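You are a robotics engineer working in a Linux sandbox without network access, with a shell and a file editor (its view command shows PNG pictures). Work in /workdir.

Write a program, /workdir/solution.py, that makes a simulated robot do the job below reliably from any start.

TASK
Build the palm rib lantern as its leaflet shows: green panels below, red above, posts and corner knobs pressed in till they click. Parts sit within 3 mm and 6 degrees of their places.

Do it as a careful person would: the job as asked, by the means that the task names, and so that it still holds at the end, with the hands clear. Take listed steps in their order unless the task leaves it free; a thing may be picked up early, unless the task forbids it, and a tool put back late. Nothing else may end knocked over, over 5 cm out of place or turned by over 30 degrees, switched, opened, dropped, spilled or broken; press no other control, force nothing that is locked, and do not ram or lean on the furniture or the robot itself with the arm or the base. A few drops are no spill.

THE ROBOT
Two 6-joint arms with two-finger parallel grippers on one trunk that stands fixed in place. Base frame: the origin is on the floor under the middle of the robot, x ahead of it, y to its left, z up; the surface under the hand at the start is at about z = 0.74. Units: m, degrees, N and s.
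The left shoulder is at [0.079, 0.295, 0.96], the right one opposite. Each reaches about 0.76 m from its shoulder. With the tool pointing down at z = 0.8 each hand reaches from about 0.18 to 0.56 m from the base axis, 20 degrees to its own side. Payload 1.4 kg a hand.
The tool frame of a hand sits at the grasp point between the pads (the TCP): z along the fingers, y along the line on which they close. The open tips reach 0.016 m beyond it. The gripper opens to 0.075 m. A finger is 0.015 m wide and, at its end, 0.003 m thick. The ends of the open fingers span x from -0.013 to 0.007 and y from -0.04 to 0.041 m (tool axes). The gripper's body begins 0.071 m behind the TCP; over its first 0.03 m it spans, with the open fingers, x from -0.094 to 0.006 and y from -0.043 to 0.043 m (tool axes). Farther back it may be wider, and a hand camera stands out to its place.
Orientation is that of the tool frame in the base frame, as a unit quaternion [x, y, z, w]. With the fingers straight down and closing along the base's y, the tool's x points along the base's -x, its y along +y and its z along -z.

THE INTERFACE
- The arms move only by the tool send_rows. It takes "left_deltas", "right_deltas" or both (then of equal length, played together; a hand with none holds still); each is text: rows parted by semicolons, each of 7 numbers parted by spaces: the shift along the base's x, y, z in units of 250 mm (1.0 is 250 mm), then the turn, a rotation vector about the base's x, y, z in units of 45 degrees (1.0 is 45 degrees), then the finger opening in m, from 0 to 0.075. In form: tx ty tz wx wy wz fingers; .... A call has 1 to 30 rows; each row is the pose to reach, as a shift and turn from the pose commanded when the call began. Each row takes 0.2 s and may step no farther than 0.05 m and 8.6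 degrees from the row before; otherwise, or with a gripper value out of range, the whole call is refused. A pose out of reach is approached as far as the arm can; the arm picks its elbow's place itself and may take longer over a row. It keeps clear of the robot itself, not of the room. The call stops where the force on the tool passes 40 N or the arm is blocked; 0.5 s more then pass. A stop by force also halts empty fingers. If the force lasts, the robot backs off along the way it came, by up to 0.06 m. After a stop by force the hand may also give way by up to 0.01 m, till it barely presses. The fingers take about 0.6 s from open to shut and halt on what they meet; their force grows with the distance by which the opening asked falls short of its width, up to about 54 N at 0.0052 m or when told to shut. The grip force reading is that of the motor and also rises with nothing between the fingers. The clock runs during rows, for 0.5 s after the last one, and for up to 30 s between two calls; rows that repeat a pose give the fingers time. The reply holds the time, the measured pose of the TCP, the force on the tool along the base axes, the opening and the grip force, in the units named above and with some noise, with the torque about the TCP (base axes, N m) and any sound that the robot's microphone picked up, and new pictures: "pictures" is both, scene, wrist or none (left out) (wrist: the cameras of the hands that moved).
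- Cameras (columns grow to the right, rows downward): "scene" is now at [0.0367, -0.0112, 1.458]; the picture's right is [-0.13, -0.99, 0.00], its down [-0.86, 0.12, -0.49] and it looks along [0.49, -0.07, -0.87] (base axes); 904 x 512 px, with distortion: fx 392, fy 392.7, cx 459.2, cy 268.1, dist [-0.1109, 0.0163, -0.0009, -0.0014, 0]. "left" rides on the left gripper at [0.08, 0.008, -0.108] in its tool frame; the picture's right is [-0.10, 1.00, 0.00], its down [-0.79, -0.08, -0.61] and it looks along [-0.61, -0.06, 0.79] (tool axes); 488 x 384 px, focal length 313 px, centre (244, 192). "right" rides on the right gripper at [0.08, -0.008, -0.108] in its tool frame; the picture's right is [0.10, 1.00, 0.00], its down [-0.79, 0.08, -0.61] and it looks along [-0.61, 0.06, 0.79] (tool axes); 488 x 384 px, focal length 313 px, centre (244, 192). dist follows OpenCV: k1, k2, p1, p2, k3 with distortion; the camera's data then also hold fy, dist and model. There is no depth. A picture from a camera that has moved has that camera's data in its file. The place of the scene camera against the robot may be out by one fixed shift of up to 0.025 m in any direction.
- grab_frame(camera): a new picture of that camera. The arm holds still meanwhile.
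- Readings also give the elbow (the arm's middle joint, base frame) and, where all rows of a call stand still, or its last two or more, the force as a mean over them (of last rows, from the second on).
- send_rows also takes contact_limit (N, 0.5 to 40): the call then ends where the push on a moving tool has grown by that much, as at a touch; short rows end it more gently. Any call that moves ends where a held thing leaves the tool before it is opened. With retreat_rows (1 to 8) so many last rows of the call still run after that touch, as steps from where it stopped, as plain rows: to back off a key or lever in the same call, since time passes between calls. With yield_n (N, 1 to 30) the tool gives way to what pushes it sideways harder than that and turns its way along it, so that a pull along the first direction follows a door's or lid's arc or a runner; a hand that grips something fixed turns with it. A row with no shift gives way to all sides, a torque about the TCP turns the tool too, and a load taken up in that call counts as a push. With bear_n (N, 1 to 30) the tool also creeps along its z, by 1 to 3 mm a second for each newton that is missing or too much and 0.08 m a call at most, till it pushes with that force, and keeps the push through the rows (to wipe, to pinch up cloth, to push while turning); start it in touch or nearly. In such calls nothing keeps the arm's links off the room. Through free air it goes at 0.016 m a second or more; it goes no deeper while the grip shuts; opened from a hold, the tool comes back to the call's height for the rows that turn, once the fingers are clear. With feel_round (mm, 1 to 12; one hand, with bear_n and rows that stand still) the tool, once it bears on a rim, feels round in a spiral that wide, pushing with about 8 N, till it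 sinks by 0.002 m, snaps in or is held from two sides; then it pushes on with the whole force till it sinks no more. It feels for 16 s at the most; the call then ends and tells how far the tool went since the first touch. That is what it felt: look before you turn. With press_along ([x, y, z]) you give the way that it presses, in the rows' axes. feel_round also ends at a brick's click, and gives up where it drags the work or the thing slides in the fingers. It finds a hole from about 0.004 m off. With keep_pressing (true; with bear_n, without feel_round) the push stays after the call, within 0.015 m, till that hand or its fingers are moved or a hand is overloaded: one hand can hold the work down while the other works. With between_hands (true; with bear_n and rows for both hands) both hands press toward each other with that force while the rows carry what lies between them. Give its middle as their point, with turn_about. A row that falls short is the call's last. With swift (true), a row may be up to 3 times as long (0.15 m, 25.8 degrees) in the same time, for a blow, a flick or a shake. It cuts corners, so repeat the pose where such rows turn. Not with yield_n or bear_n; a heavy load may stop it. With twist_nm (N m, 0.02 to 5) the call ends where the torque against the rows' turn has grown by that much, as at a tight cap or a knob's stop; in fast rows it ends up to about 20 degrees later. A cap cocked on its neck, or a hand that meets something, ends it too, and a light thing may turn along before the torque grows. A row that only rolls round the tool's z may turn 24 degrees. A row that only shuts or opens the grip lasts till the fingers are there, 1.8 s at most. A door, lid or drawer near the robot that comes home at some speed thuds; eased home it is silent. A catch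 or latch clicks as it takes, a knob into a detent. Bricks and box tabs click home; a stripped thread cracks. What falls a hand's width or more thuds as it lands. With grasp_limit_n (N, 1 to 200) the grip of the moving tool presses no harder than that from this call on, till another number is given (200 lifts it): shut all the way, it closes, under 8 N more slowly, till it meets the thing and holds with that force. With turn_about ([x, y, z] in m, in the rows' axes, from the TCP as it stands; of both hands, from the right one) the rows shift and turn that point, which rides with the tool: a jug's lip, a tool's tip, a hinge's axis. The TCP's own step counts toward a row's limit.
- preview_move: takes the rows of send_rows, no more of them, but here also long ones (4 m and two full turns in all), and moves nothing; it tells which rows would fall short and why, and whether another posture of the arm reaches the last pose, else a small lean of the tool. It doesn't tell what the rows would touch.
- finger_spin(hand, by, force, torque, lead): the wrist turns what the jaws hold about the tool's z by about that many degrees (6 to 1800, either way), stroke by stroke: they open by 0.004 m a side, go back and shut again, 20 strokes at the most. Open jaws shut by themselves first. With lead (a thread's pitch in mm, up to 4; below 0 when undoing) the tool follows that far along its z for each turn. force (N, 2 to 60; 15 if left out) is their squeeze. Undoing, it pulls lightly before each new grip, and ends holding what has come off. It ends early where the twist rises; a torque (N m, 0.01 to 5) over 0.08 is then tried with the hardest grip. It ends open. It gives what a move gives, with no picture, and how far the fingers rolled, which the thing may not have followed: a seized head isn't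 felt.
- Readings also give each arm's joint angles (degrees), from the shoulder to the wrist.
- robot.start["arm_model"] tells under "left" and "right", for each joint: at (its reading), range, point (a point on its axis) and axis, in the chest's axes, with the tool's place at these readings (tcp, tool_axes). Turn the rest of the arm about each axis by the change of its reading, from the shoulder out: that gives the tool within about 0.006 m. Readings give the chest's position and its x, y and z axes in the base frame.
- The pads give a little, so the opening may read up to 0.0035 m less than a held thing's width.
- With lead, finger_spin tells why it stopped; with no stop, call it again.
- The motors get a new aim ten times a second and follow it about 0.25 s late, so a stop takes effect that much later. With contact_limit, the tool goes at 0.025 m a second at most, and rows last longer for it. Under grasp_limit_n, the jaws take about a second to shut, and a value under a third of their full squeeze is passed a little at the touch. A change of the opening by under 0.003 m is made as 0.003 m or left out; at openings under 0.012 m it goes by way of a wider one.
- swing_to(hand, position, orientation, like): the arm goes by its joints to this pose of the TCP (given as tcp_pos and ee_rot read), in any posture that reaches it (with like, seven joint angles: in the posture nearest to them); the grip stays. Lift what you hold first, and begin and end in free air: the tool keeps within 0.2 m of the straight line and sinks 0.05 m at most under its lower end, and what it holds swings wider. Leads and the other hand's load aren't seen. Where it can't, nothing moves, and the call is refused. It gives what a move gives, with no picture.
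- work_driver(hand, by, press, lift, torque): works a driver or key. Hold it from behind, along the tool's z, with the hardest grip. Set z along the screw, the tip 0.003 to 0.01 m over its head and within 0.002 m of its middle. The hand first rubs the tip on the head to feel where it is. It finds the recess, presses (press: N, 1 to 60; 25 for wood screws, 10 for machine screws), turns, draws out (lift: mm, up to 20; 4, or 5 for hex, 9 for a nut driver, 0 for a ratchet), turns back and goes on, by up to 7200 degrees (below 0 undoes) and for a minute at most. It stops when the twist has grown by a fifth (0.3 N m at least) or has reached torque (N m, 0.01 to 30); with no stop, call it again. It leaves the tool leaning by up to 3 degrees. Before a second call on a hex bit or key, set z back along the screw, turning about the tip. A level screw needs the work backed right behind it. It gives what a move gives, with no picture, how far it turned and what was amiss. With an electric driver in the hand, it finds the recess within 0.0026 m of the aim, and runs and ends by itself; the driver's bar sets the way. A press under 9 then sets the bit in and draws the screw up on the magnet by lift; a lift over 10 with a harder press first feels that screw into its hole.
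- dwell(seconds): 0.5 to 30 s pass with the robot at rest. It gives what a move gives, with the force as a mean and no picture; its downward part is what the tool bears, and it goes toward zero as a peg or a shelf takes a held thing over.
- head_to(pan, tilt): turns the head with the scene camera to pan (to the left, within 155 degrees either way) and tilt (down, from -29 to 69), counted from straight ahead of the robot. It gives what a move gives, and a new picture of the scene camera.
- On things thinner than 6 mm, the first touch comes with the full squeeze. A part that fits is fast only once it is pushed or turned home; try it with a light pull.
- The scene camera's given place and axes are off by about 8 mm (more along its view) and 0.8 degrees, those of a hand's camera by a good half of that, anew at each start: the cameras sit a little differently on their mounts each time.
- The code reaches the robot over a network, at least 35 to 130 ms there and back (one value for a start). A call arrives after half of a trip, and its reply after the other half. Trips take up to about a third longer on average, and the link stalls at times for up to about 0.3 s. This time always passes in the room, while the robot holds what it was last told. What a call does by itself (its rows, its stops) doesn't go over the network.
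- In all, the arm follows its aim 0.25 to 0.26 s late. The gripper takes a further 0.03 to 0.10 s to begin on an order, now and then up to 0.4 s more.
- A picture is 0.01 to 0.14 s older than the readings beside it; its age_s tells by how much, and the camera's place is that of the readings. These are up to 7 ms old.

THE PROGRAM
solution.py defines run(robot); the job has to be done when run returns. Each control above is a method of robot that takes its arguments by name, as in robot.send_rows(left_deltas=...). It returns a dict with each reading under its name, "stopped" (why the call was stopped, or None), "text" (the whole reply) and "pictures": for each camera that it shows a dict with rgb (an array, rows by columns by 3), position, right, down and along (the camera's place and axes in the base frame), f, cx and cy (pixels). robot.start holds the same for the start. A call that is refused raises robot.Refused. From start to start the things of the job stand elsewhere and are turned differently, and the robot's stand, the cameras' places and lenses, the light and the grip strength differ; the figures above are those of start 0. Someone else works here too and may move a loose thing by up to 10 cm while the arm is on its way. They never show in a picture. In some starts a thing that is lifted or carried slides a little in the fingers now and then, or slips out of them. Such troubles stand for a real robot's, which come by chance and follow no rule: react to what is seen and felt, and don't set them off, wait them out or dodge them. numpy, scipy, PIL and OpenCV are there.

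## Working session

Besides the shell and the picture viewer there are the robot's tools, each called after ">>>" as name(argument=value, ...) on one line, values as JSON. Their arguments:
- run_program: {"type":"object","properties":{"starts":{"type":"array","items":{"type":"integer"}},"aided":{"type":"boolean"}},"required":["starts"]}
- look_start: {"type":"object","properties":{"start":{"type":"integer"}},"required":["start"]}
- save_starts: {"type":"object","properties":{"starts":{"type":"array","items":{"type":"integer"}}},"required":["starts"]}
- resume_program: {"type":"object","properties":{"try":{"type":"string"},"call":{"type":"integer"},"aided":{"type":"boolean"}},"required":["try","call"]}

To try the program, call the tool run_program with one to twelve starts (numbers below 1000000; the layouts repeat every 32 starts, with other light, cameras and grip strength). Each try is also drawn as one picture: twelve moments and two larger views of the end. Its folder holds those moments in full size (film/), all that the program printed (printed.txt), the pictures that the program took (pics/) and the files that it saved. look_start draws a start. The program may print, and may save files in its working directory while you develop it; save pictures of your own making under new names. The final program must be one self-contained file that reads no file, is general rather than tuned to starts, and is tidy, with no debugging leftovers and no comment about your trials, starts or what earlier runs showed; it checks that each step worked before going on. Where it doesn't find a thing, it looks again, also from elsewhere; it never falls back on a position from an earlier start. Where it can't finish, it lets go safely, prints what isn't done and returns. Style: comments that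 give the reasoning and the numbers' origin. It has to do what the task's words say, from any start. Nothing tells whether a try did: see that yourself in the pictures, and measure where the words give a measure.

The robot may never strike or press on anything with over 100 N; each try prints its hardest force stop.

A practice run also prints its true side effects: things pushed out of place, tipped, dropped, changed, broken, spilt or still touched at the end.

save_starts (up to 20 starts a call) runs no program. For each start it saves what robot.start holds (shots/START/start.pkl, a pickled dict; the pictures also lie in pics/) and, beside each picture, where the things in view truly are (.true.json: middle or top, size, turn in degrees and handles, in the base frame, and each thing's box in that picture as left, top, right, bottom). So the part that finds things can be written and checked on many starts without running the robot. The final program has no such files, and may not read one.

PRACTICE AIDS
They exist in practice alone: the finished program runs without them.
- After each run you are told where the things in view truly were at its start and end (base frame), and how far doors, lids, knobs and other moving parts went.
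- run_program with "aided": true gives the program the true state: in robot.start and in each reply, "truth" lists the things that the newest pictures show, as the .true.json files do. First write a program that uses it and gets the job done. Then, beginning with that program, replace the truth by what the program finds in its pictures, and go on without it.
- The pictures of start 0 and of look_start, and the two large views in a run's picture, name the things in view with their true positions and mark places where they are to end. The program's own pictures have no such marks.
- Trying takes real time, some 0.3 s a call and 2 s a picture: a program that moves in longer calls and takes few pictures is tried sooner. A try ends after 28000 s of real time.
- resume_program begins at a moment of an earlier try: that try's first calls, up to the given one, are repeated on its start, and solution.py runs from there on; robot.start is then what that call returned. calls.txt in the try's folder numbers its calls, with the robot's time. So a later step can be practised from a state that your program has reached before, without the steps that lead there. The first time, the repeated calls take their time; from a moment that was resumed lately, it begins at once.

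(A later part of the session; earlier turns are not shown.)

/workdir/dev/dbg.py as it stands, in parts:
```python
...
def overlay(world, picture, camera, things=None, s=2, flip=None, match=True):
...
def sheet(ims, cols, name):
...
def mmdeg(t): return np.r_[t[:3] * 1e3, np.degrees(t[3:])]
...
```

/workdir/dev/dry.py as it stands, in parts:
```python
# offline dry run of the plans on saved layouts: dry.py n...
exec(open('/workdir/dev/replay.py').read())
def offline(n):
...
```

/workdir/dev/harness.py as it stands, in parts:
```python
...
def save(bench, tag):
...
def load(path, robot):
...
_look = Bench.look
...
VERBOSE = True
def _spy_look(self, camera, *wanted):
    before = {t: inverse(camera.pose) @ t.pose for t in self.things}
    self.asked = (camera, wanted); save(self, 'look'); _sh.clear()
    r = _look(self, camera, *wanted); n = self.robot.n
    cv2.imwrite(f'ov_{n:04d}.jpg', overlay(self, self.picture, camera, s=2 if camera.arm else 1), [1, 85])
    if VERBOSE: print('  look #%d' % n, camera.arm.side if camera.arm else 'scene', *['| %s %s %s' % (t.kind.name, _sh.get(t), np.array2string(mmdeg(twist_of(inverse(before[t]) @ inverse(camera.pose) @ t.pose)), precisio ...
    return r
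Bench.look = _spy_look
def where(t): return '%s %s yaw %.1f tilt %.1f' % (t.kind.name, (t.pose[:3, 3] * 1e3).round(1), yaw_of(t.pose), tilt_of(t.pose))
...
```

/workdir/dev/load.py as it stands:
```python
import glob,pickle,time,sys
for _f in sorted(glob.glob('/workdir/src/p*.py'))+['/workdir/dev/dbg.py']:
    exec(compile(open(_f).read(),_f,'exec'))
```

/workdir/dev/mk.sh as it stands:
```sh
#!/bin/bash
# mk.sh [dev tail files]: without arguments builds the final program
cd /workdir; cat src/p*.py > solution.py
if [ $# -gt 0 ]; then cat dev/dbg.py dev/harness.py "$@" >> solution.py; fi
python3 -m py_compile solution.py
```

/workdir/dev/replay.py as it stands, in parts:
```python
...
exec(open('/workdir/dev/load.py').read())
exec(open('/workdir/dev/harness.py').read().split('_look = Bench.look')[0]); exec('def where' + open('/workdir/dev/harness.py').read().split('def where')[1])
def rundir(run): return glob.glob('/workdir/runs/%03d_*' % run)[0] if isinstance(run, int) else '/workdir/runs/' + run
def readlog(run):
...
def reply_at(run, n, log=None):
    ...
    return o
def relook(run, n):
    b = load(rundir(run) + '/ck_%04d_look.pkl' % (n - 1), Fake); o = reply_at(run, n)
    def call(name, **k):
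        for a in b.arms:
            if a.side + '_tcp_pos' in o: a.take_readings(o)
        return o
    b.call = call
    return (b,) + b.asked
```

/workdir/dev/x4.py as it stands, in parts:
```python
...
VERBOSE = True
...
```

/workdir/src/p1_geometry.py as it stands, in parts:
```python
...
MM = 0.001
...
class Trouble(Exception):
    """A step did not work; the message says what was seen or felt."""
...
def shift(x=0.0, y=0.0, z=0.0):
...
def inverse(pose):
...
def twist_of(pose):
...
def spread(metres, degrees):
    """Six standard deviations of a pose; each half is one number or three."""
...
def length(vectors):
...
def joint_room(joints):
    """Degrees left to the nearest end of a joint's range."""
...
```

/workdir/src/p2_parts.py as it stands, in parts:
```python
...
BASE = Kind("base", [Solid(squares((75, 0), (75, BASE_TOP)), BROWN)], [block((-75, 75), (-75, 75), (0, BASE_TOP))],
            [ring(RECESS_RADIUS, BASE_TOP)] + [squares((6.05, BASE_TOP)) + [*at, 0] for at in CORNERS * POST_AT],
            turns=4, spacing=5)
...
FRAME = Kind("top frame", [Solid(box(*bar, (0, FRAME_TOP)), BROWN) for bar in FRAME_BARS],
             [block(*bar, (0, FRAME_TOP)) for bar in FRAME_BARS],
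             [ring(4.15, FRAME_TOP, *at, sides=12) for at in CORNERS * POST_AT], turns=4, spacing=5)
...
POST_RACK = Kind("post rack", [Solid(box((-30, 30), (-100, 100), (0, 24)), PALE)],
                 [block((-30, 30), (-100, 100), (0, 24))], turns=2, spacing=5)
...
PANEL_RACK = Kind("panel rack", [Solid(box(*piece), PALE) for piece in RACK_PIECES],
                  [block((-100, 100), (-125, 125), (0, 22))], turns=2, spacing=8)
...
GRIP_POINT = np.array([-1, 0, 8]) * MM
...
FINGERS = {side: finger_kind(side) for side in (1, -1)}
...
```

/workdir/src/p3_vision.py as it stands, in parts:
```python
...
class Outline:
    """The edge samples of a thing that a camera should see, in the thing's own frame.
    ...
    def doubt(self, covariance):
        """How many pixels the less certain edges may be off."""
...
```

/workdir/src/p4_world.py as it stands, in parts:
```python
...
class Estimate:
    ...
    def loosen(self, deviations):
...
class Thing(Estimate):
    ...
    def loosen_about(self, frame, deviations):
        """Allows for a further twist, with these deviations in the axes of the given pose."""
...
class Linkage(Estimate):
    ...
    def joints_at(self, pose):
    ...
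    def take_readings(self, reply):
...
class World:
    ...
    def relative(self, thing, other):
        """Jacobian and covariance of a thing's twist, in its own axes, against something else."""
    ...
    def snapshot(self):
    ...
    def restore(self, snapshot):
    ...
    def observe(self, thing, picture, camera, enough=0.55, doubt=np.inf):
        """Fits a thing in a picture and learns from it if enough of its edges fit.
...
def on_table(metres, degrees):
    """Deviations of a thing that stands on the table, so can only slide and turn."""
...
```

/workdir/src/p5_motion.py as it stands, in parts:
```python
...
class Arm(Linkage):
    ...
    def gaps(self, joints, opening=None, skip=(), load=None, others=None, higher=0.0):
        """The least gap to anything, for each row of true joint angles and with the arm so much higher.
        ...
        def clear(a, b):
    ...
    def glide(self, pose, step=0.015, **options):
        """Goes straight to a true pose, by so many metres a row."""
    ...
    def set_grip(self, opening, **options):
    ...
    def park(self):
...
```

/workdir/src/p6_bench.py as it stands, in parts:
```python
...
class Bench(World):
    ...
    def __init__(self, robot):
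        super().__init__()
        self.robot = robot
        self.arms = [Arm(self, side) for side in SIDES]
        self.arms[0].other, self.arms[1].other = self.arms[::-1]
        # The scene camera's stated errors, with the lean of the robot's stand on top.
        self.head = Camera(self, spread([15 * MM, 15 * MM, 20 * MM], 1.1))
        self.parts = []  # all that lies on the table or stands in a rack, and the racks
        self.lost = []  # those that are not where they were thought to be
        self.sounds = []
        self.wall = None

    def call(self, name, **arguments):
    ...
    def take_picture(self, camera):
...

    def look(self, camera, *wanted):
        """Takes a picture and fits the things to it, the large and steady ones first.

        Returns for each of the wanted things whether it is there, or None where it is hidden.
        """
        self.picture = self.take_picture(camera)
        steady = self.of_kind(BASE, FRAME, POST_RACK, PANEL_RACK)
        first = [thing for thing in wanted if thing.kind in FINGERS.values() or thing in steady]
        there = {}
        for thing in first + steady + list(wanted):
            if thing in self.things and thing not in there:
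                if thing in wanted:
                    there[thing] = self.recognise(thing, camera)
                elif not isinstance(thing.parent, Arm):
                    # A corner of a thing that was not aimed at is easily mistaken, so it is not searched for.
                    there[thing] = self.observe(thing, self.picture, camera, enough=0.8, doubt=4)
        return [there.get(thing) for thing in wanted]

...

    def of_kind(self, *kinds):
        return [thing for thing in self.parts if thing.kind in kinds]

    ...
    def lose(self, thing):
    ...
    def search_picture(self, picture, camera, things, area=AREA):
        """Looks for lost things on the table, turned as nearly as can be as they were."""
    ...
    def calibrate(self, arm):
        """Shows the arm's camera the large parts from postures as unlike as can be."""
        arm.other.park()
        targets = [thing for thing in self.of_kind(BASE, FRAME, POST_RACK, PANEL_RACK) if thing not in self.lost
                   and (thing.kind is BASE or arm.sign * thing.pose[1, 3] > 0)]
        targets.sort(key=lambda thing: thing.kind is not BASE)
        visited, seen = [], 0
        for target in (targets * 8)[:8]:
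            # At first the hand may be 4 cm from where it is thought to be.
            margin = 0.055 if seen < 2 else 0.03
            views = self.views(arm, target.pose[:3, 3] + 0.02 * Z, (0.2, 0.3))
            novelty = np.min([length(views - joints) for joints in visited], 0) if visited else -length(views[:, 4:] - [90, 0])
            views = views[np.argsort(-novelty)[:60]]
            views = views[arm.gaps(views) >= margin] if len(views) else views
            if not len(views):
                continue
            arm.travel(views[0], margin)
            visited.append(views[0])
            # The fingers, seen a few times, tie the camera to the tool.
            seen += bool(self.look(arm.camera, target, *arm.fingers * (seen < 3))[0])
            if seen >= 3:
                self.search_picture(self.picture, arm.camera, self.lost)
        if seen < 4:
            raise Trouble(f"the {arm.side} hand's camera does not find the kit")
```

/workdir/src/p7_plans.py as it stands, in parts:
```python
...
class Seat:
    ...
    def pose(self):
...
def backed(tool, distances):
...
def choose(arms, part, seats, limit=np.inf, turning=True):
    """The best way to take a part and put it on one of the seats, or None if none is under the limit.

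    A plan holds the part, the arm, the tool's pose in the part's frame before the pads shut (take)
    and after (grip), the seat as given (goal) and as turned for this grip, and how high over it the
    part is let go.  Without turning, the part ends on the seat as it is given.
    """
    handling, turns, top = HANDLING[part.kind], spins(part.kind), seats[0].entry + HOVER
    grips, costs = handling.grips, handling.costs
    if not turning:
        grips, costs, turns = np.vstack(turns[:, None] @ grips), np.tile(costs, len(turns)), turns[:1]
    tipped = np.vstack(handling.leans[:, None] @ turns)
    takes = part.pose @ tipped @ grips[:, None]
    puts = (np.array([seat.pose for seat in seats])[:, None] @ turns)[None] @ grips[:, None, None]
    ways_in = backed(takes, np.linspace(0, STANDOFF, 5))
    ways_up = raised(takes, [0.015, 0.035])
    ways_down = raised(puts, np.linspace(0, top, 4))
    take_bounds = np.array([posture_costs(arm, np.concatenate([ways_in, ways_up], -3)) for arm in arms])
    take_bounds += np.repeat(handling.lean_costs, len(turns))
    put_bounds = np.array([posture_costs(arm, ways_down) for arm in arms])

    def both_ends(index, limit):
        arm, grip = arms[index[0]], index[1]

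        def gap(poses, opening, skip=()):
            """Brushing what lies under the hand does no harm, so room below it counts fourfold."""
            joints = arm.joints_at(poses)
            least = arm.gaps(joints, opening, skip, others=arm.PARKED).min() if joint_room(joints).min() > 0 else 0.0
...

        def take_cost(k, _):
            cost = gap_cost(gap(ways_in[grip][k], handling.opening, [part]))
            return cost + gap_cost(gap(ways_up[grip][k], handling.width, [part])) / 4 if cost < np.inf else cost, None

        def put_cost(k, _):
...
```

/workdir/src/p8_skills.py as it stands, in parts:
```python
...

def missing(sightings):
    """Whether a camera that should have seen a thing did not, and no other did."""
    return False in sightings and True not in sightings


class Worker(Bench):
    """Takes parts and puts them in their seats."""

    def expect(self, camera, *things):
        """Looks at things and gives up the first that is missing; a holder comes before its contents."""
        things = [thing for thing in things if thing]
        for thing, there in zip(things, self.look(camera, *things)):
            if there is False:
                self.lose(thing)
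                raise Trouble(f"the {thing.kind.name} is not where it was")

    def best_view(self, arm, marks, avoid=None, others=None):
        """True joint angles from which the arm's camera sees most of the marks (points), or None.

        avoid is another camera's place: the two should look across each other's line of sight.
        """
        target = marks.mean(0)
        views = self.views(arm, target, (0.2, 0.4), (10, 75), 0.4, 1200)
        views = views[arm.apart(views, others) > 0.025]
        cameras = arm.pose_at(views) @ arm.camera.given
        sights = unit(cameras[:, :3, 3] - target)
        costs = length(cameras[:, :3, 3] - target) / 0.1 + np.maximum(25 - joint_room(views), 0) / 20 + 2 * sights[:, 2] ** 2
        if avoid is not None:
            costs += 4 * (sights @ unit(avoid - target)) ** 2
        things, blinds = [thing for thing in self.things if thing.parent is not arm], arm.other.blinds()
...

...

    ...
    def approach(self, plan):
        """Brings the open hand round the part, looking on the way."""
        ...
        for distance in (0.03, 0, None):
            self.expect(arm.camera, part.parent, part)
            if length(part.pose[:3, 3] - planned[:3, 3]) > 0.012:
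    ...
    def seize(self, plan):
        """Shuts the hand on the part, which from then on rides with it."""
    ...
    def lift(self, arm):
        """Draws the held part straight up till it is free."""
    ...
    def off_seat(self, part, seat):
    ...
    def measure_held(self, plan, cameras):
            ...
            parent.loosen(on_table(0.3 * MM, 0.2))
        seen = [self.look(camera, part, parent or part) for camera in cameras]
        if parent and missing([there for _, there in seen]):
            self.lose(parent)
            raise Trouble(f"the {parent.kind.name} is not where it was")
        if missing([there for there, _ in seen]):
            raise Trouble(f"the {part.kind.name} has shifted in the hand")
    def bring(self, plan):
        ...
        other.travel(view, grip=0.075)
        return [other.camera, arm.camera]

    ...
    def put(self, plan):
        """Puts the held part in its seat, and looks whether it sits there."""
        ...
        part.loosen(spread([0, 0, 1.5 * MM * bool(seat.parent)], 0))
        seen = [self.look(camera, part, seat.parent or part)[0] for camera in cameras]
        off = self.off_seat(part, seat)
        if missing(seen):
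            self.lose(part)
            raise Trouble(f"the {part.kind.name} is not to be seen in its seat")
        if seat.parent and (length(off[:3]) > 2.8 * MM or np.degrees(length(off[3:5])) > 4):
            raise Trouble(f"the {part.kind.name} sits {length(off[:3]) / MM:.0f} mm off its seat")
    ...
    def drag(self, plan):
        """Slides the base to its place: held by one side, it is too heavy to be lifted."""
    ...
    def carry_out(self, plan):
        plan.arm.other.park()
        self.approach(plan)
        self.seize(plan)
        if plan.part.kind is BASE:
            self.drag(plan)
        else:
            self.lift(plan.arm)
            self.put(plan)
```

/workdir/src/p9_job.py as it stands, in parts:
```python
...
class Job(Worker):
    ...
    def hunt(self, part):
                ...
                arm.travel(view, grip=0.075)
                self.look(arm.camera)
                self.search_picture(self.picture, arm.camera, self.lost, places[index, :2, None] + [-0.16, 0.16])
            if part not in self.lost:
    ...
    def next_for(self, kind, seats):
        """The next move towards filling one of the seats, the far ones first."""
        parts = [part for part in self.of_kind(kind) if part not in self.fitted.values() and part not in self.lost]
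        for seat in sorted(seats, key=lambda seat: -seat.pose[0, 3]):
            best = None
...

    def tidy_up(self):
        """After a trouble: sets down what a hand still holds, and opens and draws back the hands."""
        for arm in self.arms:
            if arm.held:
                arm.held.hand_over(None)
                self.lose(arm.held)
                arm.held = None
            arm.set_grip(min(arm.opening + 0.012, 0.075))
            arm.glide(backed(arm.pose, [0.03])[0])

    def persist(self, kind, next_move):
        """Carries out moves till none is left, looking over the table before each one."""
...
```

View /tmp/m.jpg

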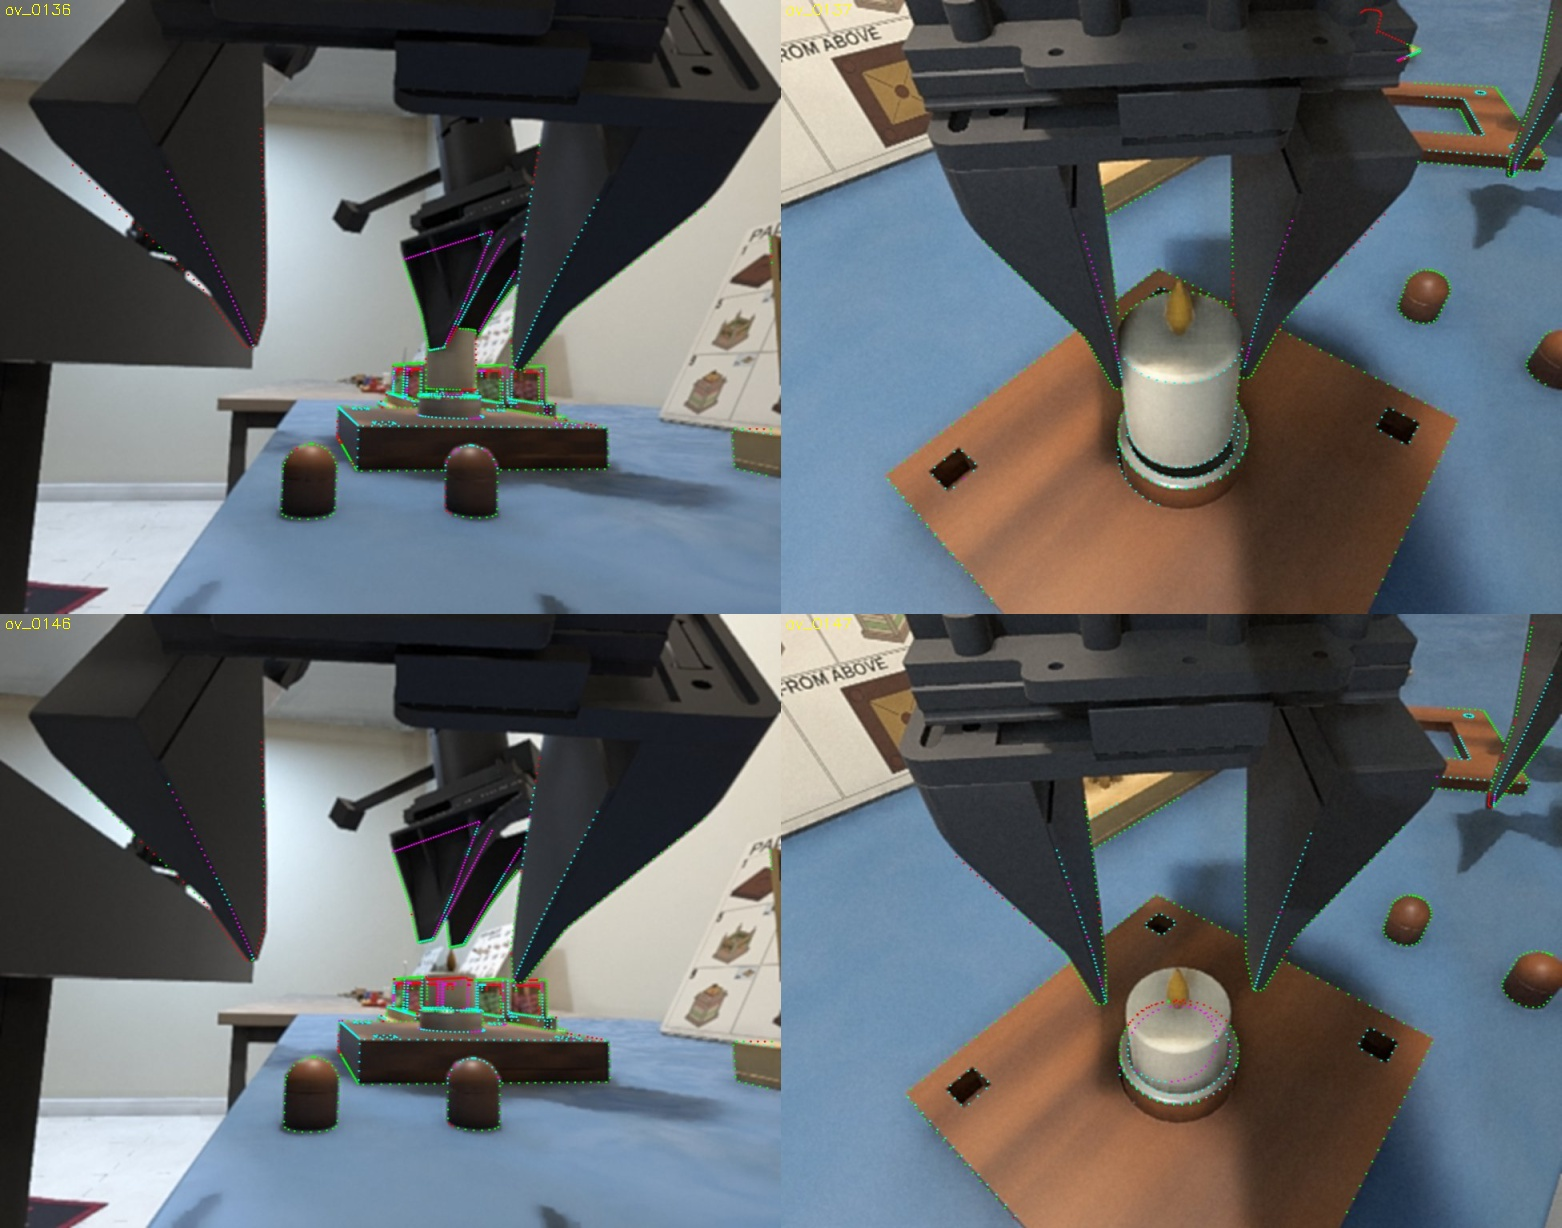

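```bash
cd /workdir; python3 - <<'E'
p='src/p6_bench.py'; s=open(p).read()
a=s.index("    def look(self, camera, *wanted):"); b=s.index("    def of_kind(self")
s=s[:a]+'''    def look(self, cameras, *wanted):
        """Takes pictures and fits the things to them, the large and steady ones first.

        Returns for each of the wanted things whether it is there, or None where it is hidden.
        """
        self.shots = [(self.take_picture(camera), camera) for camera in cameras]
        steady = self.of_kind(BASE, FRAME, POST_RACK, PANEL_RACK)
        first = [thing for thing in wanted if thing.kind in FINGERS.values() or thing in steady]
        there = {}
        for thing in first + steady + list(wanted):
            if thing in self.things and thing not in there:
                if thing in wanted:
                    there[thing] = self.recognise(thing)
                elif not isinstance(thing.parent, Arm):
                    # A corner of a thing that was not aimed at is easily mistaken, so it is not searched for.
                    there[thing] = self.fit_shots(thing, enough=0.8, doubt=4)
        return [there.get(thing) for thing in wanted]

    def fit_shots(self, thing, **options):
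        return np.array([self.observe(thing, *shot, **options) for shot in self.shots], float)

    def recognise(self, thing):
        """Fits a thing in the last pictures, and if it fits badly, tries whether it has shifted."""
        before, height = self.snapshot(), thing.pose[2, 3]
        shares = self.fit_shots(thing)
        shown = ~np.isnan(shares)
        if shown.any() and shares[shown].mean() < 0.8 and thing in self.parts:
            unmoved = self.snapshot()
            self.restore(before)
            held = isinstance(thing.parent, Arm)
            if held:
                thing.loosen_about(thing.parent.pose @ shift(*GRIP_POINT), spread([6 * MM, 0.5 * MM, 6 * MM], [3, 10, 3]))
            elif thing.parent is None:
                thing.loosen_about(shift(*thing.pose[:3, 3]), on_table(0.012, 8))
            else:
                thing.loosen(spread([3 * MM, 3 * MM, 0.012], 4))
            shifted = np.nan_to_num(self.fit_shots(thing))[shown].mean()
            sunk = not held and thing.pose[2, 3] < height - 4 * MM
            if shifted > max(shares[shown].mean() + 0.1, 0.65) and not sunk:
                return True
            self.restore(unmoved)
        return bool(shares[shown].max() >= 0.55) if shown.any() else None

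'''+s[b:]
s=s.replace("seen += bool(self.look(arm.camera, target, *arm.fingers * (seen < 3))[0])","seen += bool(self.look([arm.camera], target, *arm.fingers * (seen < 3))[0])")
s=s.replace("self.search_picture(self.picture, arm.camera, self.lost)","self.search_picture(*self.shots[0], self.lost)")
s=s.replace("        self.wall = None\n","        self.wall = self.overview = self.shots = None\n")
open(p,'w').write(s)

p='src/p7_plans.py'; s=open(p).read()
s=s.replace('''    grips, costs = handling.grips, handling.costs
    if not turning:''','''    grips, costs, held = handling.grips, handling.costs, isinstance(part.parent, Arm)
    if held:
        arms, grips, costs = [part.parent], inverse(part.local)[None], np.zeros(1)
    elif not turning:''')
s=s.replace('''    take_bounds += np.repeat(handling.lean_costs, len(turns))
''','''    take_bounds = np.zeros((1, 1, 1)) if held else take_bounds + np.repeat(handling.lean_costs, len(turns))
''')
s=s.replace('''        def take_cost(k, _):
            cost =''','''        def take_cost(k, _):
            if held:
                return 0.0, None
            cost =''')
s=s.replace("part is let go.  Without turning, the part ends on the seat as it is given.","part is let go.  Without turning, the part ends on the seat as it is given.  A part that is held\n    keeps its grip.")
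open(p,'w').write(s)

p='src/p8_skills.py'; s=open(p).read()
a=s.index("def missing(sightings)"); b=s.index("class Worker")
s=s[:a]+s[b:]
s=s.replace('''    def expect(self, camera, *things):''','''    def expect(self, cameras, *things):''')
s=s.replace("zip(things, self.look(camera, *things))","zip(things, self.look(cameras, *things))")
s=s.replace("self.expect(arm.camera, ","self.expect([arm.camera], ")
s=s.replace("costs = length(cameras[:, :3, 3] - target) / 0.1 + np.maximum(25 - joint_room(views), 0) / 20 + 2 * sights[:, 2] ** 2",
"""# From 35 degrees above, heights still show well and the table lies behind the marks.
        costs = length(cameras[:, :3, 3] - target) / 0.1 + np.maximum(25 - joint_room(views), 0) / 20 + 8 * (sights[:, 2] - 0.57) ** 2""")
s=s.replace('''        seen = [self.look(camera, part, parent or part) for camera in cameras]
        if parent and missing([there for _, there in seen]):
            self.lose(parent)
            raise Trouble(f"the {parent.kind.name} is not where it was")
        if missing([there for there, _ in seen]):''','''        in_hand, in_place = self.look(cameras, part, parent or part)
        if parent and in_place is False:
            self.lose(parent)
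            raise Trouble(f"the {parent.kind.name} is not where it was")
        if in_hand is False:''')
s=s.replace("return [other.camera, arm.camera]","return [arm.camera, other.camera]")
s=s.replace('''        seen = [self.look(camera, part, seat.parent or part)[0] for camera in cameras]
        off = self.off_seat(part, seat)
        if missing(seen):
            self.lose(part)
            raise Trouble(f"the {part.kind.name} is not to be seen in its seat")
''','''        self.expect(cameras, seat.parent, part)
        off = self.off_seat(part, seat)
''')
s=s.replace('''        plan.arm.other.park()
        self.approach(plan)
        self.seize(plan)
        if plan.part.kind is BASE:
            self.drag(plan)
        else:
            self.lift(plan.arm)
            self.put(plan)''','''        plan.arm.other.park()
        if plan.arm.held is None:
            self.approach(plan)
            self.seize(plan)
            if plan.part.kind is BASE:
                return self.drag(plan)
            self.lift(plan.arm)
        self.put(plan)''')
open(p,'w').write(s)

p='src/p9_job.py'; s=open(p).read()
s=s.replace('''                self.look(arm.camera)
                self.search_picture(self.picture, arm.camera, self.lost,''','''                self.look([arm.camera])
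                self.search_picture(*self.shots[0], self.lost,''')
a=s.index("    def tidy_up(self):"); b=s.index("    def persist(self")
s=s[:a]+'''    def tidy_up(self):
        """After a trouble: gets the hands out into free air, with whatever they hold."""
        for arm in self.arms:
            if arm.held:
                self.lift(arm)
            elif arm.gaps(arm.joints)[0] < 0.02:
                arm.set_grip(min(arm.opening + 0.008, 0.075))
                way_out = backed(arm.pose, [0.04, 0.03, 0.02, 0.01, 0])
                arm.glide(way_out[np.argmax(joint_room(arm.joints_at(way_out)) > 0)], step=0.008)

'''+s[b:]
s=s.replace('''        parts = [part for part in self.of_kind(kind) if part not in self.fitted.values() and part not in self.lost]
''','''        parts = [arm.held for arm in self.arms if arm.held]
        parts = parts or [part for part in self.of_kind(kind) if part not in self.fitted.values() and part not in self.lost]
''')
open(p,'w').write(s)

p='dev/harness.py'; s=open(p).read()
a=s.index("def _spy_look"); b=s.index("Bench.look = _spy_look")
s=s[:a]+'''def _spy_look(self, cameras, *wanted):
    camera = cameras[0]
    before = {t: inverse(camera.pose) @ t.pose for t in self.things}
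    self.asked = (cameras, wanted); save(self, 'look'); _sh.clear(); n0 = self.robot.n
    r = _look(self, cameras, *wanted); n = self.robot.n
    if OVERLAYS:
        for k, (pic, c) in enumerate(self.shots): cv2.imwrite(f'ov_{n0 + 1 + k:04d}.jpg', overlay(self, pic, c, s=2 if c.arm else 1), [1, 85])
    if VERBOSE: print('  look #%d' % (n0 + 1), *[c.arm.side if c.arm else 'scene' for c in cameras], *['| %s %s %s' % (t.kind.name, _sh.get(t), np.array2string(mmdeg(twist_of(inverse(before[t]) @ inverse(camera.pose) @ t.pose)), precision=1) if s else s) for t, s in dict(zip(wanted, r)).items() if t in before and t.kind.name != 'finger'])
    return r
OVERLAYS = True
'''+s[b:]
open(p,'w').write(s)

p='dev/replay.py'; s=open(p).read()
a=s.index("def relook")
s=s[:a]+'''def relook(run, n):
    """bench, cameras, wanted as before the look whose first picture is call n"""
    b = load(rundir(run) + '/ck_%04d_look.pkl' % (n - 1), Fake); log = readlog(run); k = [n]
    def call(name, **kw):
        o = reply_at(run, k[0], log); k[0] += 1
        for a in b.arms:
            if a.side + '_tcp_pos' in o: a.take_readings(o)
        return o
    b.call = call
    return (b,) + b.asked
'''
open(p,'w').write(s)
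E
ls runs/025_start0/*step*; sed -i "s|^CK = .*|CK = '/workdir/runs/025_start0/ck_0117_step.pkl'|" dev/x4.py; dev/mk.sh dev/x4.py
```

```text
runs/025_start0/ck_0038_step.pkl
runs/025_start0/ck_0066_step.pkl
runs/025_start0/ck_0082_step.pkl
runs/025_start0/ck_0084_step.pkl
runs/025_start0/ck_0116_step.pkl
runs/025_start0/ck_0119_step.pkl
runs/025_start0/ck_0151_step.pkl
runs/025_start0/ck_0158_step.pkl
```

```bash
cd /workdir; sed -i "s|^CK = .*|CK = '/workdir/runs/025_start0/ck_0116_step.pkl'|" dev/x4.py; dev/mk.sh dev/x4.py
```

```text
(no output)
```

>>> resume_program(try="025_start0", call=116, aided=true)

```text
start 0: the program crashed; ended at 1088 s after 270 calls; force stops 0; side effects: none; picture: runs/026_start0/film.png
truly, at the start (base frame, m): lantern base middle [0.534, 0.07, 0.752], turned 92.0 degrees; candle cup middle [0.294, 0.237, 0.751], turned 137.0 degrees; battery candle middle [0.288, 0.161, 0.771], turned -117.0 degrees; green woven panel middle [0.385, 0.419, 0.776], turned -90.0 degrees; green woven panel middle [0.435, 0.291, 0.776], turned -90.0 degrees; green woven panel middle [0.535, 0.419, 0.776], turned -90.0 degrees; green woven panel middle [0.485, 0.291, 0.776], turned -90.0 degrees; red woven panel middle [0.435, 0.419, 0.776], turned -90.0 degrees; red woven panel middle [0.385, 0.291, 0.776], turned -90.0 degrees; red woven panel middle [0.485, 0.419, 0.776], turned -90.0 degrees; red woven panel middle [0.535, 0.291, 0.776], turned -90.0 degrees; top frame middle [0.416, -0.385, 0.745], turned -151.0 degrees; lantern roof middle [0.38, -0.051, 0.765], turned -97.0 degrees; grooved post middle [0.55, -0.085, 0.829], turned -90.0 degrees; corner knob middle [0.324, -0.148, 0.752], turned -127.0 degrees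; grooved post middle [0.55, -0.135, 0.829], turned -90.0 degrees
truly, at the end (base frame, m): lantern base middle [0.356, 0.008, 0.752], turned 92.0 degrees; candle cup middle [0.356, 0.008, 0.767], turned 108.0 degrees; battery candle middle [0.355, 0.008, 0.791], turned -131.0 degrees; green woven panel middle [0.385, 0.419, 0.776], turned -90.0 degrees; green woven panel middle [0.435, 0.291, 0.776], turned -90.0 degrees; green woven panel middle [0.535, 0.419, 0.776], turned -90.0 degrees; green woven panel middle [0.485, 0.291, 0.776], turned -90.0 degrees; red woven panel middle [0.435, 0.419, 0.776], turned -90.0 degrees; red woven panel middle [0.385, 0.291, 0.776], turned -90.0 degrees; red woven panel middle [0.485, 0.419, 0.776], turned -90.0 degrees; red woven panel middle [0.535, 0.291, 0.776], turned -90.0 degrees; top frame middle [0.416, -0.385, 0.745], turned -151.0 degrees; lantern roof middle [0.534, -0.512, 0.765], turned 173.0 degrees; grooved post middle [0.55, -0.085, 0.829], turned -91.0 degrees; corner knob middle [0.324, -0.148, 0.752], turned -127.0 degrees; grooved post middle [0.412, 0.068, 0.829], turned -88.0 degrees
e 0 -> [0.73 0.54 9.86 0.04 0.01 0.15] F [0.2, 0.8, -0.5] op 17.0 gf 54.3
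     lower #270 to 0.0 push 0.0 circle 0 -> [ 0.63  0.38  1.61 -0.09 -0.32  0.03] F [0.0, -0.2, -0.2] op 17.0 gf 54.0
     lower #271 to 0.0 push 2.5 circle 0 -> [0.1  1.03 0.89 0.03 0.01 0.16] F [-1.4, 0.7, 3.4] op 17.0 gf 54.1
   #273 send_rows {'heard': 'snap'}
  look #277 right left | base [1.0, 1.0] [ 0.  -0.2  0.3 -0.1 -0.1  0. ] | post [0.97, 0.9] [-0.  -0.2  0.4 -0.2  0.2  0. ]
   done, off seat [ 0.2  -0.12  0.08 -0.12  0.11  0.01]
  lost: ['post']
  look #283 right
  look #285 right
  look #288 right
  look #290 right
  look #292 right
  look #294 right
  look #296 right
  look #298 right
  look #300 right
  look #302 right
  look #304 right
  look #306 right
  look #308 right
  look #310 right
  look #312 right
  look #314 right
Trouble: the post is nowhere to be seen.
  lost: ['post']
  look #318 right
  look #320 right
  look #322 right
== #322 t=915 real=500 post left cost 4.1 pitch 40 drop 0 from 614,46 to 289,60
  look #325 left | post [0.04, 0.12] False
Trouble: the post is not where it was.
  lost: ['post']
  look #329 left
  look #331 left
  look #333 left
  look #336 right
  look #338 right
  look #342 left
  look #344 left
  look #347 right
  look #349 right
  look #351 right
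== #351 t=992 real=554 post left cost 3.0 pitch 35 drop 0 from 599,38 to 289,60
  look #354 left | post [0.01, 0.1] False
Trouble: the post is not where it was.
  lost: ['post']
  look #358 left
  look #360 left
  look #362 left
  look #365 right
  look #367 right
  look #369 right
  look #371 right
  look #375 left
  look #377 left
  look #380 right
  look #383 left
  look #386 right
Trouble: no post can be reached.
Traceback (most recent call last):
  File "solution.py", line 2089, in run
    try: job.build()
         ~~~~~~~~~^^
  File "solution.py", line 1959, in build
    self.persist(kind, next_move)
    ~~~~~~~~~~~~^^^^^^^^^^^^^^^^^
  File "solution.py", line 1930, in persist
    plan = next_move()
  File "solution.py", line 1956, in next_move
    return self.next_for(kind, free) if free else None
           ~~~~~~~~~~~~~^^^^^^^^^^^^
  File "solution.py", line 1908, in next_for
    raise Trouble(f"no {kind.name} can be reached")
<run_path>.Trouble: no post can be reached
```

```bash
cd /workdir; cat runs/026_start0/printed.txt | cut -c1-200 | head -105; ls runs/026_start0/*step*
```

```text
== #119 t=339 real=6 candle left cost 0.0 pitch 10 drop 0 from 283,158 to 349,4
  look #121 left | candle [1.0] [ 0.6 -0.1  0.4 -0.1 -0.1 -0.1]
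  look #123 left | candle [1.0] [ 0.3  0.1  0.1  0.  -0.1  0. ]
  look #125 left | candle [0.98] [ 0.4  0.4 -0.1  0.  -0.   0.2]
     hold #128 F [0.13, -0.1, -0.04] op 34.9 gf 21.4
     hold #129 F [0.6, -0.5, -0.9] op 34.9 gf 21.6
     hold #130 F [-1.7, 2.3, 0.0] op 34.9 gf 21.7
     hold #131 F [-0.8, 0.9, -1.3] op 34.9 gf 21.7
  look #132 left right | candle [1.0, 0.92] [-0.7 -0.7  0.2 -0.4 -0.2  0.1] | base [1.0, 1.0] [-0.9 -0.6  0.2 -0.1  0.1 -0.1]
     hold #135 F [0.4, 0.4, 0.0] op 34.9 gf 22.0
  look #136 left right | candle [1.0, 0.95] [-0.1  0.1  0.3 -0.  -0.1  0.1] | base [1.0, 1.0] [ 0.1 -0.3  0.1 -0.1 -0.1 -0.1]
     lower #142 to 13.0 push 0.0 circle 0 -> [-0.02  0.31 14.52 -0.07 -0.09 -0.1 ] F [0.9, -1.2, 0.4] op 34.9 gf 21.3
     lower #143 to 3.0 push 0.0 circle 0 -> [ 0.04  0.53  3.71 -0.06  0.14  0.11] F [0.8, -1.2, -0.7] op 34.9 gf 21.4
     lower #144 to 0.0 push 0.0 circle 0 -> [-1.24 -1.29  0.9  -0.06 -0.1  -0.25] F [1.1, 0.0, -0.8] op 34.9 gf 21.6
     lower #145 to 0.0 push 2.5 circle 0 -> [-0.84 -0.2   0.31  0.04 -0.1   0.02] F [0.1, -0.8, 2.2] op 34.9 gf 21.5
  look #149 left right | base [1.0, 1.0] [-0.   0.2 -0.1  0.1 -0.1  0.1] | candle [0.99, 0.92] [-1.  -0.2  0.3  0.1 -0.6  0.1]
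   done, off seat [-0.89 -0.31  0.39 -0.04 -0.57  0.03]
== #154 t=436 real=82 post right cost 0.2 pitch 15 drop 0 from 538,-242 to 408,-52
  look #156 right | post rack [1.0] [ 0.7 -0.6 -0.4  0.1 -0.   0.2] | post [0.99] [ 0.8 -0.5 -0.6  0.2 -0.1  0.3]
  look #158 right | post rack [1.0] [ 0.5 -0.6 -0.1 -0.1 -0.  -0.1] | post [0.99] [ 0.4 -0.5 -0.2 -0.1  0.  -0.1]
  look #160 right | post rack [1.0] [-0.3 -0.3 -0.3 -0.  -0.   0.1] | post [0.99] [-0.2 -0.3 -0.4 -0.   0.   0. ]
     hold #163 F [0.39, 0.2, 0.26] op 17.3 gf 53.7
     hold #164 F [-6.2, -1.8, -1.8] op 17.0 gf 54.1
     hold #165 F [0.4, 0.7, 0.5] op 17.0 gf 54.5
     hold #166 F [1.2, 0.3, 0.0] op 17.0 gf 54.2
  look #167 right left | post [0.96, 0.91] [-0.1  0.6 -0.2  0.2  0.2 -0.1] | base [1.0, 0.94] [ 0.  -0.3  0.  -0.1 -0.  -0.2]
     hold #169 F [-0.1, -0.2, 0.2] op 17.0 gf 54.2
  look #170 right left | post [0.98, 0.95] [-0.  -0.1  0.1 -0.  -0.1 -0. ] | base [1.0, 0.91] [-0.1 -0.5  0.4  0.1  0.1 -0. ]
     lower #176 to 10.0 push 0.0 circle 0 -> [-0.78  1.67 14.64  0.5  -0.19  0.29] F [2.0, 1.1, 3.4] op 17.0 gf 54.3
     lower #177 to 10.0 push 2.0 circle 2 -> [-1.37  1.69 14.16  0.28 -0.07  0.03] F [-1.1, -0.6, 2.9] op 17.0 gf 53.8
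The post hangs 14 mm over its seat.
     hold #178 F [0.1, 0.3, -0.6] op 17.0 gf 53.9
  look #179 right left | post [0.98, 0.9] [ 0.1 -0.1 -0.  -0.1  0.  -0.1] | base [1.0, 0.93] [ 0.  -0.   0.2 -0.1 -0.1 -0.1]
     hold #181 F [0.1, 0.7, 0.1] op 17.0 gf 53.4
  look #182 right left | post [0.98, 0.87] [-0.1  0.1  0.1 -0.   0.   0.1] | base [1.0, 0.92] [ 0.3 -0.4  0.   0.   0.  -0. ]
     lower #185 to 10.0 push 0.0 circle 0 -> [-0.4   0.05 10.64  0.1  -0.11  0.13] F [-0.6, 0.9, -1.1] op 17.0 gf 53.9
     lower #186 to 0.0 push 0.0 circle 0 -> [-0.17 -0.23  1.14 -0.02 -0.22  0.01] F [1.6, 1.0, -0.3] op 17.0 gf 54.5
     lower #187 to 0.0 push 2.5 circle 0 -> [-0.98 -0.18  0.42 -0.13  0.14 -0.03] F [-1.4, -1.2, 2.3] op 17.0 gf 54.0
   #191 send_rows {'heard': 'snap'}
  look #195 right left | base [1.0, 0.9] [-0.2 -0.1 -0.1 -0.  -0.1  0.1] | post [0.99, 0.9] [ 0.2 -0.3 -0.4 -0.  -0.2  0.2]
   done, off seat [ 0.33 -0.21 -0.38 -0.02 -0.05  0.15]
== #199 t=568 real=201 post right cost 0.7 pitch 20 drop 0 from 541,-92 to 406,63
  look #201 right | post rack [0.07, 0.85] [-24.  -10.7  -0.7  -0.1   0.3   0.6] | post [0.42, 0.92] False
Trouble: the post is not where it was.
== #203 t=579 real=211 post right cost 1.1 pitch 25 drop 0 from 540,-142 to 406,63
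  look #205 right | post rack [0.89] [ 0.7  0.   0.9  0.1 -0.1  0.2] | post [0.99] [ 0.6 -0.1  0.9  0.1 -0.2  0.3]
  look #207 right | post rack [0.88] [-0.3  1.1  0.6 -0.  -0.1  0.1] | post [0.94] [-0.3  1.1  0.4 -0.  -0.   0.1]
  look #209 right | post rack [0.87] [-0.  -0.8 -1.1 -0.1  0.  -0.1] | post [0.93] [ 0.1 -0.8 -1.4 -0.1  0.1  0. ]
     hold #212 F [0.27, 0.23, 0.08] op 17.3 gf 53.6
     hold #213 F [-2.7, -1.5, -1.2] op 17.3 gf 53.6
     hold #214 F [-1.2, -1.8, -0.5] op 17.3 gf 53.7
     hold #215 F [-1.7, -2.3, -0.1] op 17.3 gf 54.5
  look #216 right left | post [0.93, 0.9] [ 0.1 -0.7  0.2 -0.4 -0.   0.1] | base [0.96, 1.0] [-0.5 -0.4  0.2 -0.  -0.1  0. ]
     hold #220 F [-0.8, -1.9, 0.4] op 17.3 gf 54.1
  look #221 right left | post [0.97, 0.9] [-0.2  0.1 -0.1  0.1  0.   0. ] | base [1.0, 1.0] [-0.2 -0.7  0.1 -0.1  0.1 -0.1]
     lower #227 to 10.0 push 0.0 circle 0 -> [-0.61  0.31  9.77  0.28  0.04  0.1 ] F [-1.5, -2.0, -2.1] op 17.3 gf 53.5
     lower #228 to 0.0 push 0.0 circle 0 -> [ 0.78 -0.76  1.17 -0.12  0.16 -0.24] F [-4.7, -7.2, -1.5] op 17.3 gf 54.0
     lower #229 to 0.0 push 2.5 circle 0 -> [-0.71 -0.39  0.45 -0.11  0.16  0.24] F [0.6, 1.9, 2.8] op 17.3 gf 53.7
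   #235 send_rows {'heard': 'snap'}
  look #239 right left | base [1.0, 0.99] [ 0.3 -0.1 -0.3  0.  -0.   0.2] | post [0.99, 0.94] [ 0.   0.2 -0.5  0.  -0.1  0.2]
   done, off seat [ 0.01  0.03 -0.18  0.02 -0.08 -0.02]
== #243 t=701 real=327 post right cost 7.8 pitch 45 drop 0 from 538,-192 to 291,-54
  look #245 right | post rack [0.52, None] False | post [1.0] [ 0.4 -0.7  0.1 -0.  -0.2 -0.1]
Trouble: the post rack is not where it was.
== #247 t=711 real=335 post right cost 7.8 pitch 45 drop 0 from 539,-192 to 291,-54
  look #249 right | post rack [0.68, 0.61] [-1.8  0.3 -0.4  0.   0.1  0.2] | post [0.91] [-1.7  0.2 -0.4  0.   0.   0.2]
  look #251 right | post rack [0.85] [-0.3 -1.1 -0.2 -0.1  0.   0. ] | post [0.93] [-0.2 -1.1 -0.3 -0.1  0.   0. ]
  look #253 right | post rack [0.84] [-0.3  0.4 -0.2  0.   0.1 -0. ] | post [0.97] [-0.3  0.4 -0.2  0.   0.2  0.1]
     hold #255 F [-0.38, -0.03, -0.24] op 17.3 gf 53.6
     hold #257 F [-2.15, -0.66, -1.86] op 17.3 gf 53.9
     hold #258 F [0.8, -0.3, 0.0] op 17.3 gf 54.2
     hold #259 F [0.6, 0.4, 0.9] op 17.3 gf 54.0
  look #260 right left | post [0.98, 0.91] [-0.3 -0.5 -0.5 -0.4  0.1  0.3] | base [1.0, 1.0] [-0.3 -1.5  0.2  0.   0.   0.1]
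     hold #263 F [-0.1, -0.4, -1.0] op 17.0 gf 54.4
  look #264 right left | post [0.96, 0.92] [-0.  -0.  -0.   0.   0.  -0.2] | base [1.0, 1.0] [ 1.1 -0.1 -0.1  0.  -0.1  0. ]
     lower #269 to 10.0 push 0.0 circle 0 -> [0.73 0.54 9.86 0.04 0.01 0.15] F [0.2, 0.8, -0.5] op 17.0 gf 54.3
     lower #270 to 0.0 push 0.0 circle 0 -> [ 0.63  0.38  1.61 -0.09 -0.32  0.03] F [0.0, -0.2, -0.2] op 17.0 gf 54.0
     lower #271 to 0.0 push 2.5 circle 0 -> [0.1  1.03 0.89 0.03 0.01 0.16] F [-1.4, 0.7, 3.4] op 17.0 gf 54.1
   #273 send_rows {'heard': 'snap'}
  look #277 right left | base [1.0, 1.0] [ 0.  -0.2  0.3 -0.1 -0.1  0. ] | post [0.97, 0.9] [-0.  -0.2  0.4 -0.2  0.2  0. ]
   done, off seat [ 0.2  -0.12  0.08 -0.12  0.11  0.01]
  lost: ['post']
  look #283 right
  look #285 right
  look #288 right
  look #290 right
  look #292 right
  look #294 right
  look #296 right
  look #298 right
  look #300 right
  look #302 right
  look #304 right
  look #306 right
  look #308 right
  look #310 right
  look #312 right
  look #314 right
Trouble: the post is nowhere to be seen.
  lost: ['post']
  look #318 right
  look #320 right
  look #322 right
== #322 t=915 real=500 post left cost 4.1 pitch 40 drop 0 from 614,46 to 289,60
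  look #325 left | post [0.04, 0.12] False
runs/026_start0/ck_0116_step.pkl
runs/026_start0/ck_0150_step.pkl
runs/026_start0/ck_0153_step.pkl
runs/026_start0/ck_0196_step.pkl
runs/026_start0/ck_0201_step.pkl
runs/026_start0/ck_0240_step.pkl
runs/026_start0/ck_0245_step.pkl
runs/026_start0/ck_0278_step.pkl
runs/026_start0/ck_0314_step.pkl
runs/026_start0/ck_0325_step.pkl
runs/026_start0/ck_0354_step.pkl
```

```bash
cd /workdir; r=runs/026_start0; python3 dev/mont.py /tmp/m.jpg 3 0.6 $r/ov_0156.jpg $r/ov_0201.jpg $r/ov_0205.jpg $r/ov_0245.jpg $r/ov_0249.jpg $r/ov_0183.jpg; grep -n "" $r/calls.txt | sed -n 195,204p | cut -c1-200
```

```text
195:195 555.8 s grab_frame
196:196 555.9 s grab_frame
197:197 562.0 s send_rows
198:198 567.5 s send_rows
199:199 567.5 s grab_frame
200:200 573.4 s send_rows
201:201 573.5 s grab_frame
202:202 579.4 s send_rows
203:203 579.5 s grab_frame
204:204 585.7 s send_rows
```

View /tmp/m.jpg

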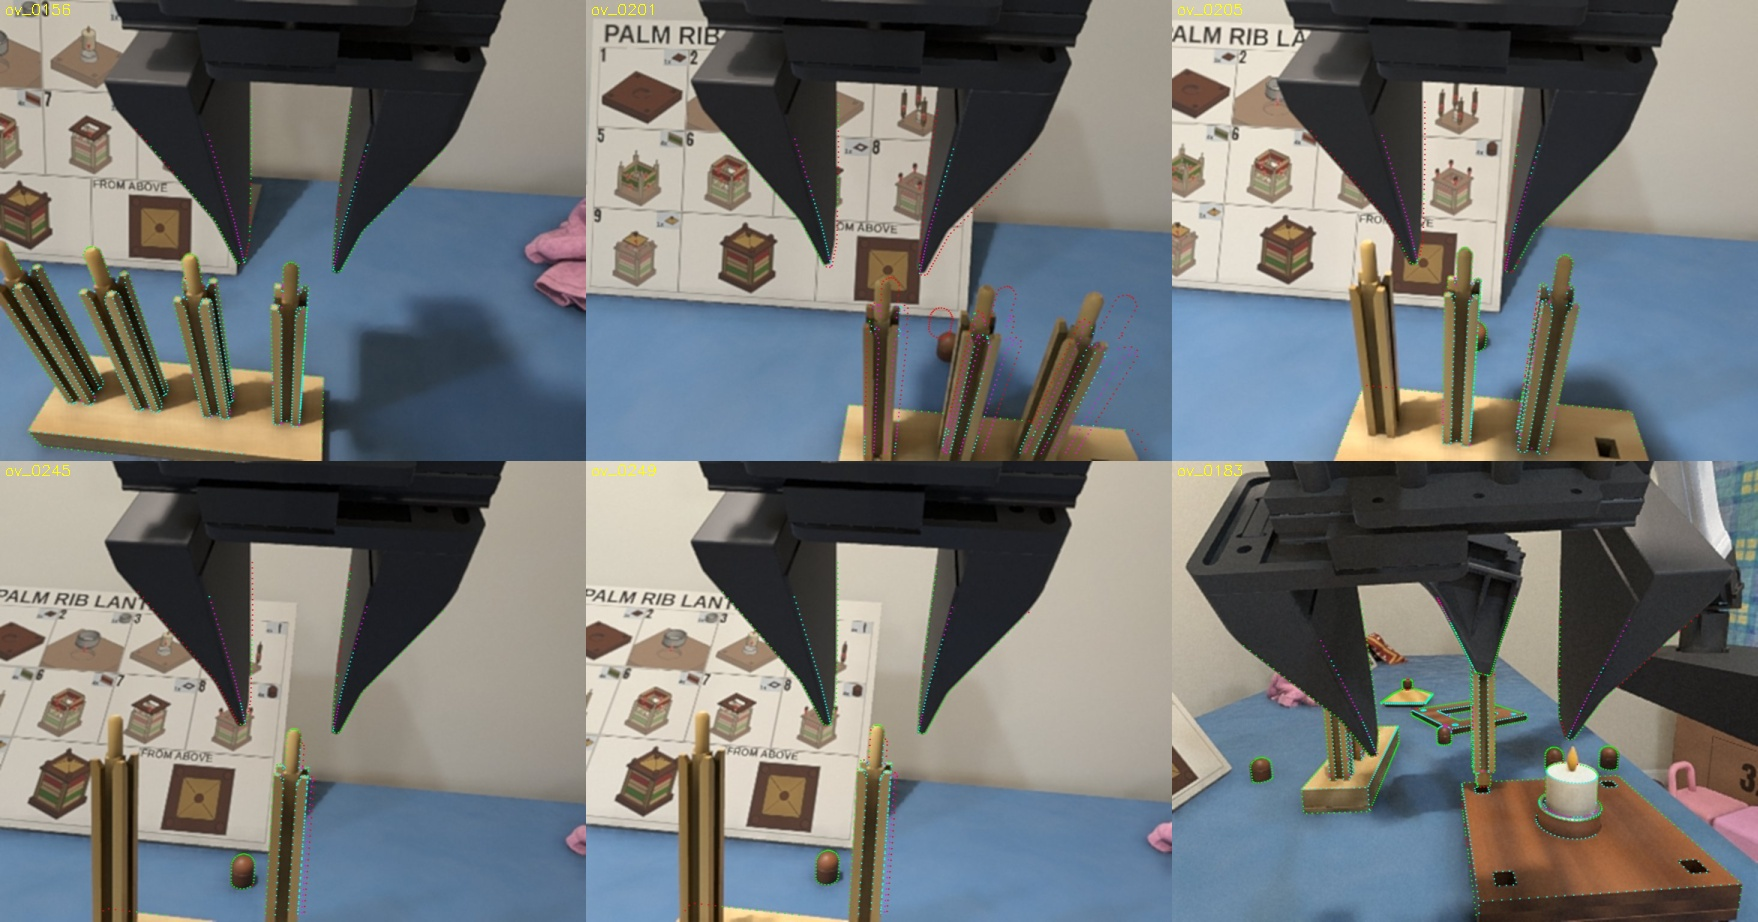

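```bash
cd /workdir; export OMP_NUM_THREADS=1 OPENBLAS_NUM_THREADS=1; cat > /tmp/r1.py <<'E'
exec(open('/workdir/dev/replay.py').read())
b,cams,w=relook(26,201)
pic=b.take_picture(cams[0]); c=cams[0]
ims=[overlay(b,pic,c,s=2)]
for t in w:
    J,C=b.relative(t,c); print(t.kind.name, mmdeg(np.sqrt(np.diag(C))))
    o=Outline(t,b.things,pic,c.pose); print(len(o.points),o.bold.sum(),o.pixels[o.bold].sum(),o.doubt(C+b.FLOOR))
    s=b.snapshot(); bf=inverse(c.pose)@t.pose
    print(b.observe(t,pic,c,enough=0), mmdeg(twist_of(inverse(bf)@inverse(c.pose)@t.pose))); ims.append(overlay(b,pic,c,s=2)); b.restore(s)
sheet(ims,2,'/tmp/m.jpg')
log=readlog(26)
for n in (200,201): print({k:v for k,v in log[n][2].items() if k.startswith('right') or k=='t'}, log[n][2].get('pictures'))
E
python3 /tmp/r1.py
```

```text
Traceback (most recent call last):
  File "/tmp/r1.py", line 3, in <module>
    pic=b.take_picture(cams[0]); c=cams[0]
  File "/workdir/src/p6_bench.py", line 33, in take_picture
    picture = Picture(self.call("grab_frame", camera=name)["pictures"][name])
                      ~~~~~~~~~^^^^^^^^^^^^^^^^^^^^^^^^^^^
  File "<string>", line 24, in call
  File "<string>", line 18, in reply_at
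AssertionError
```

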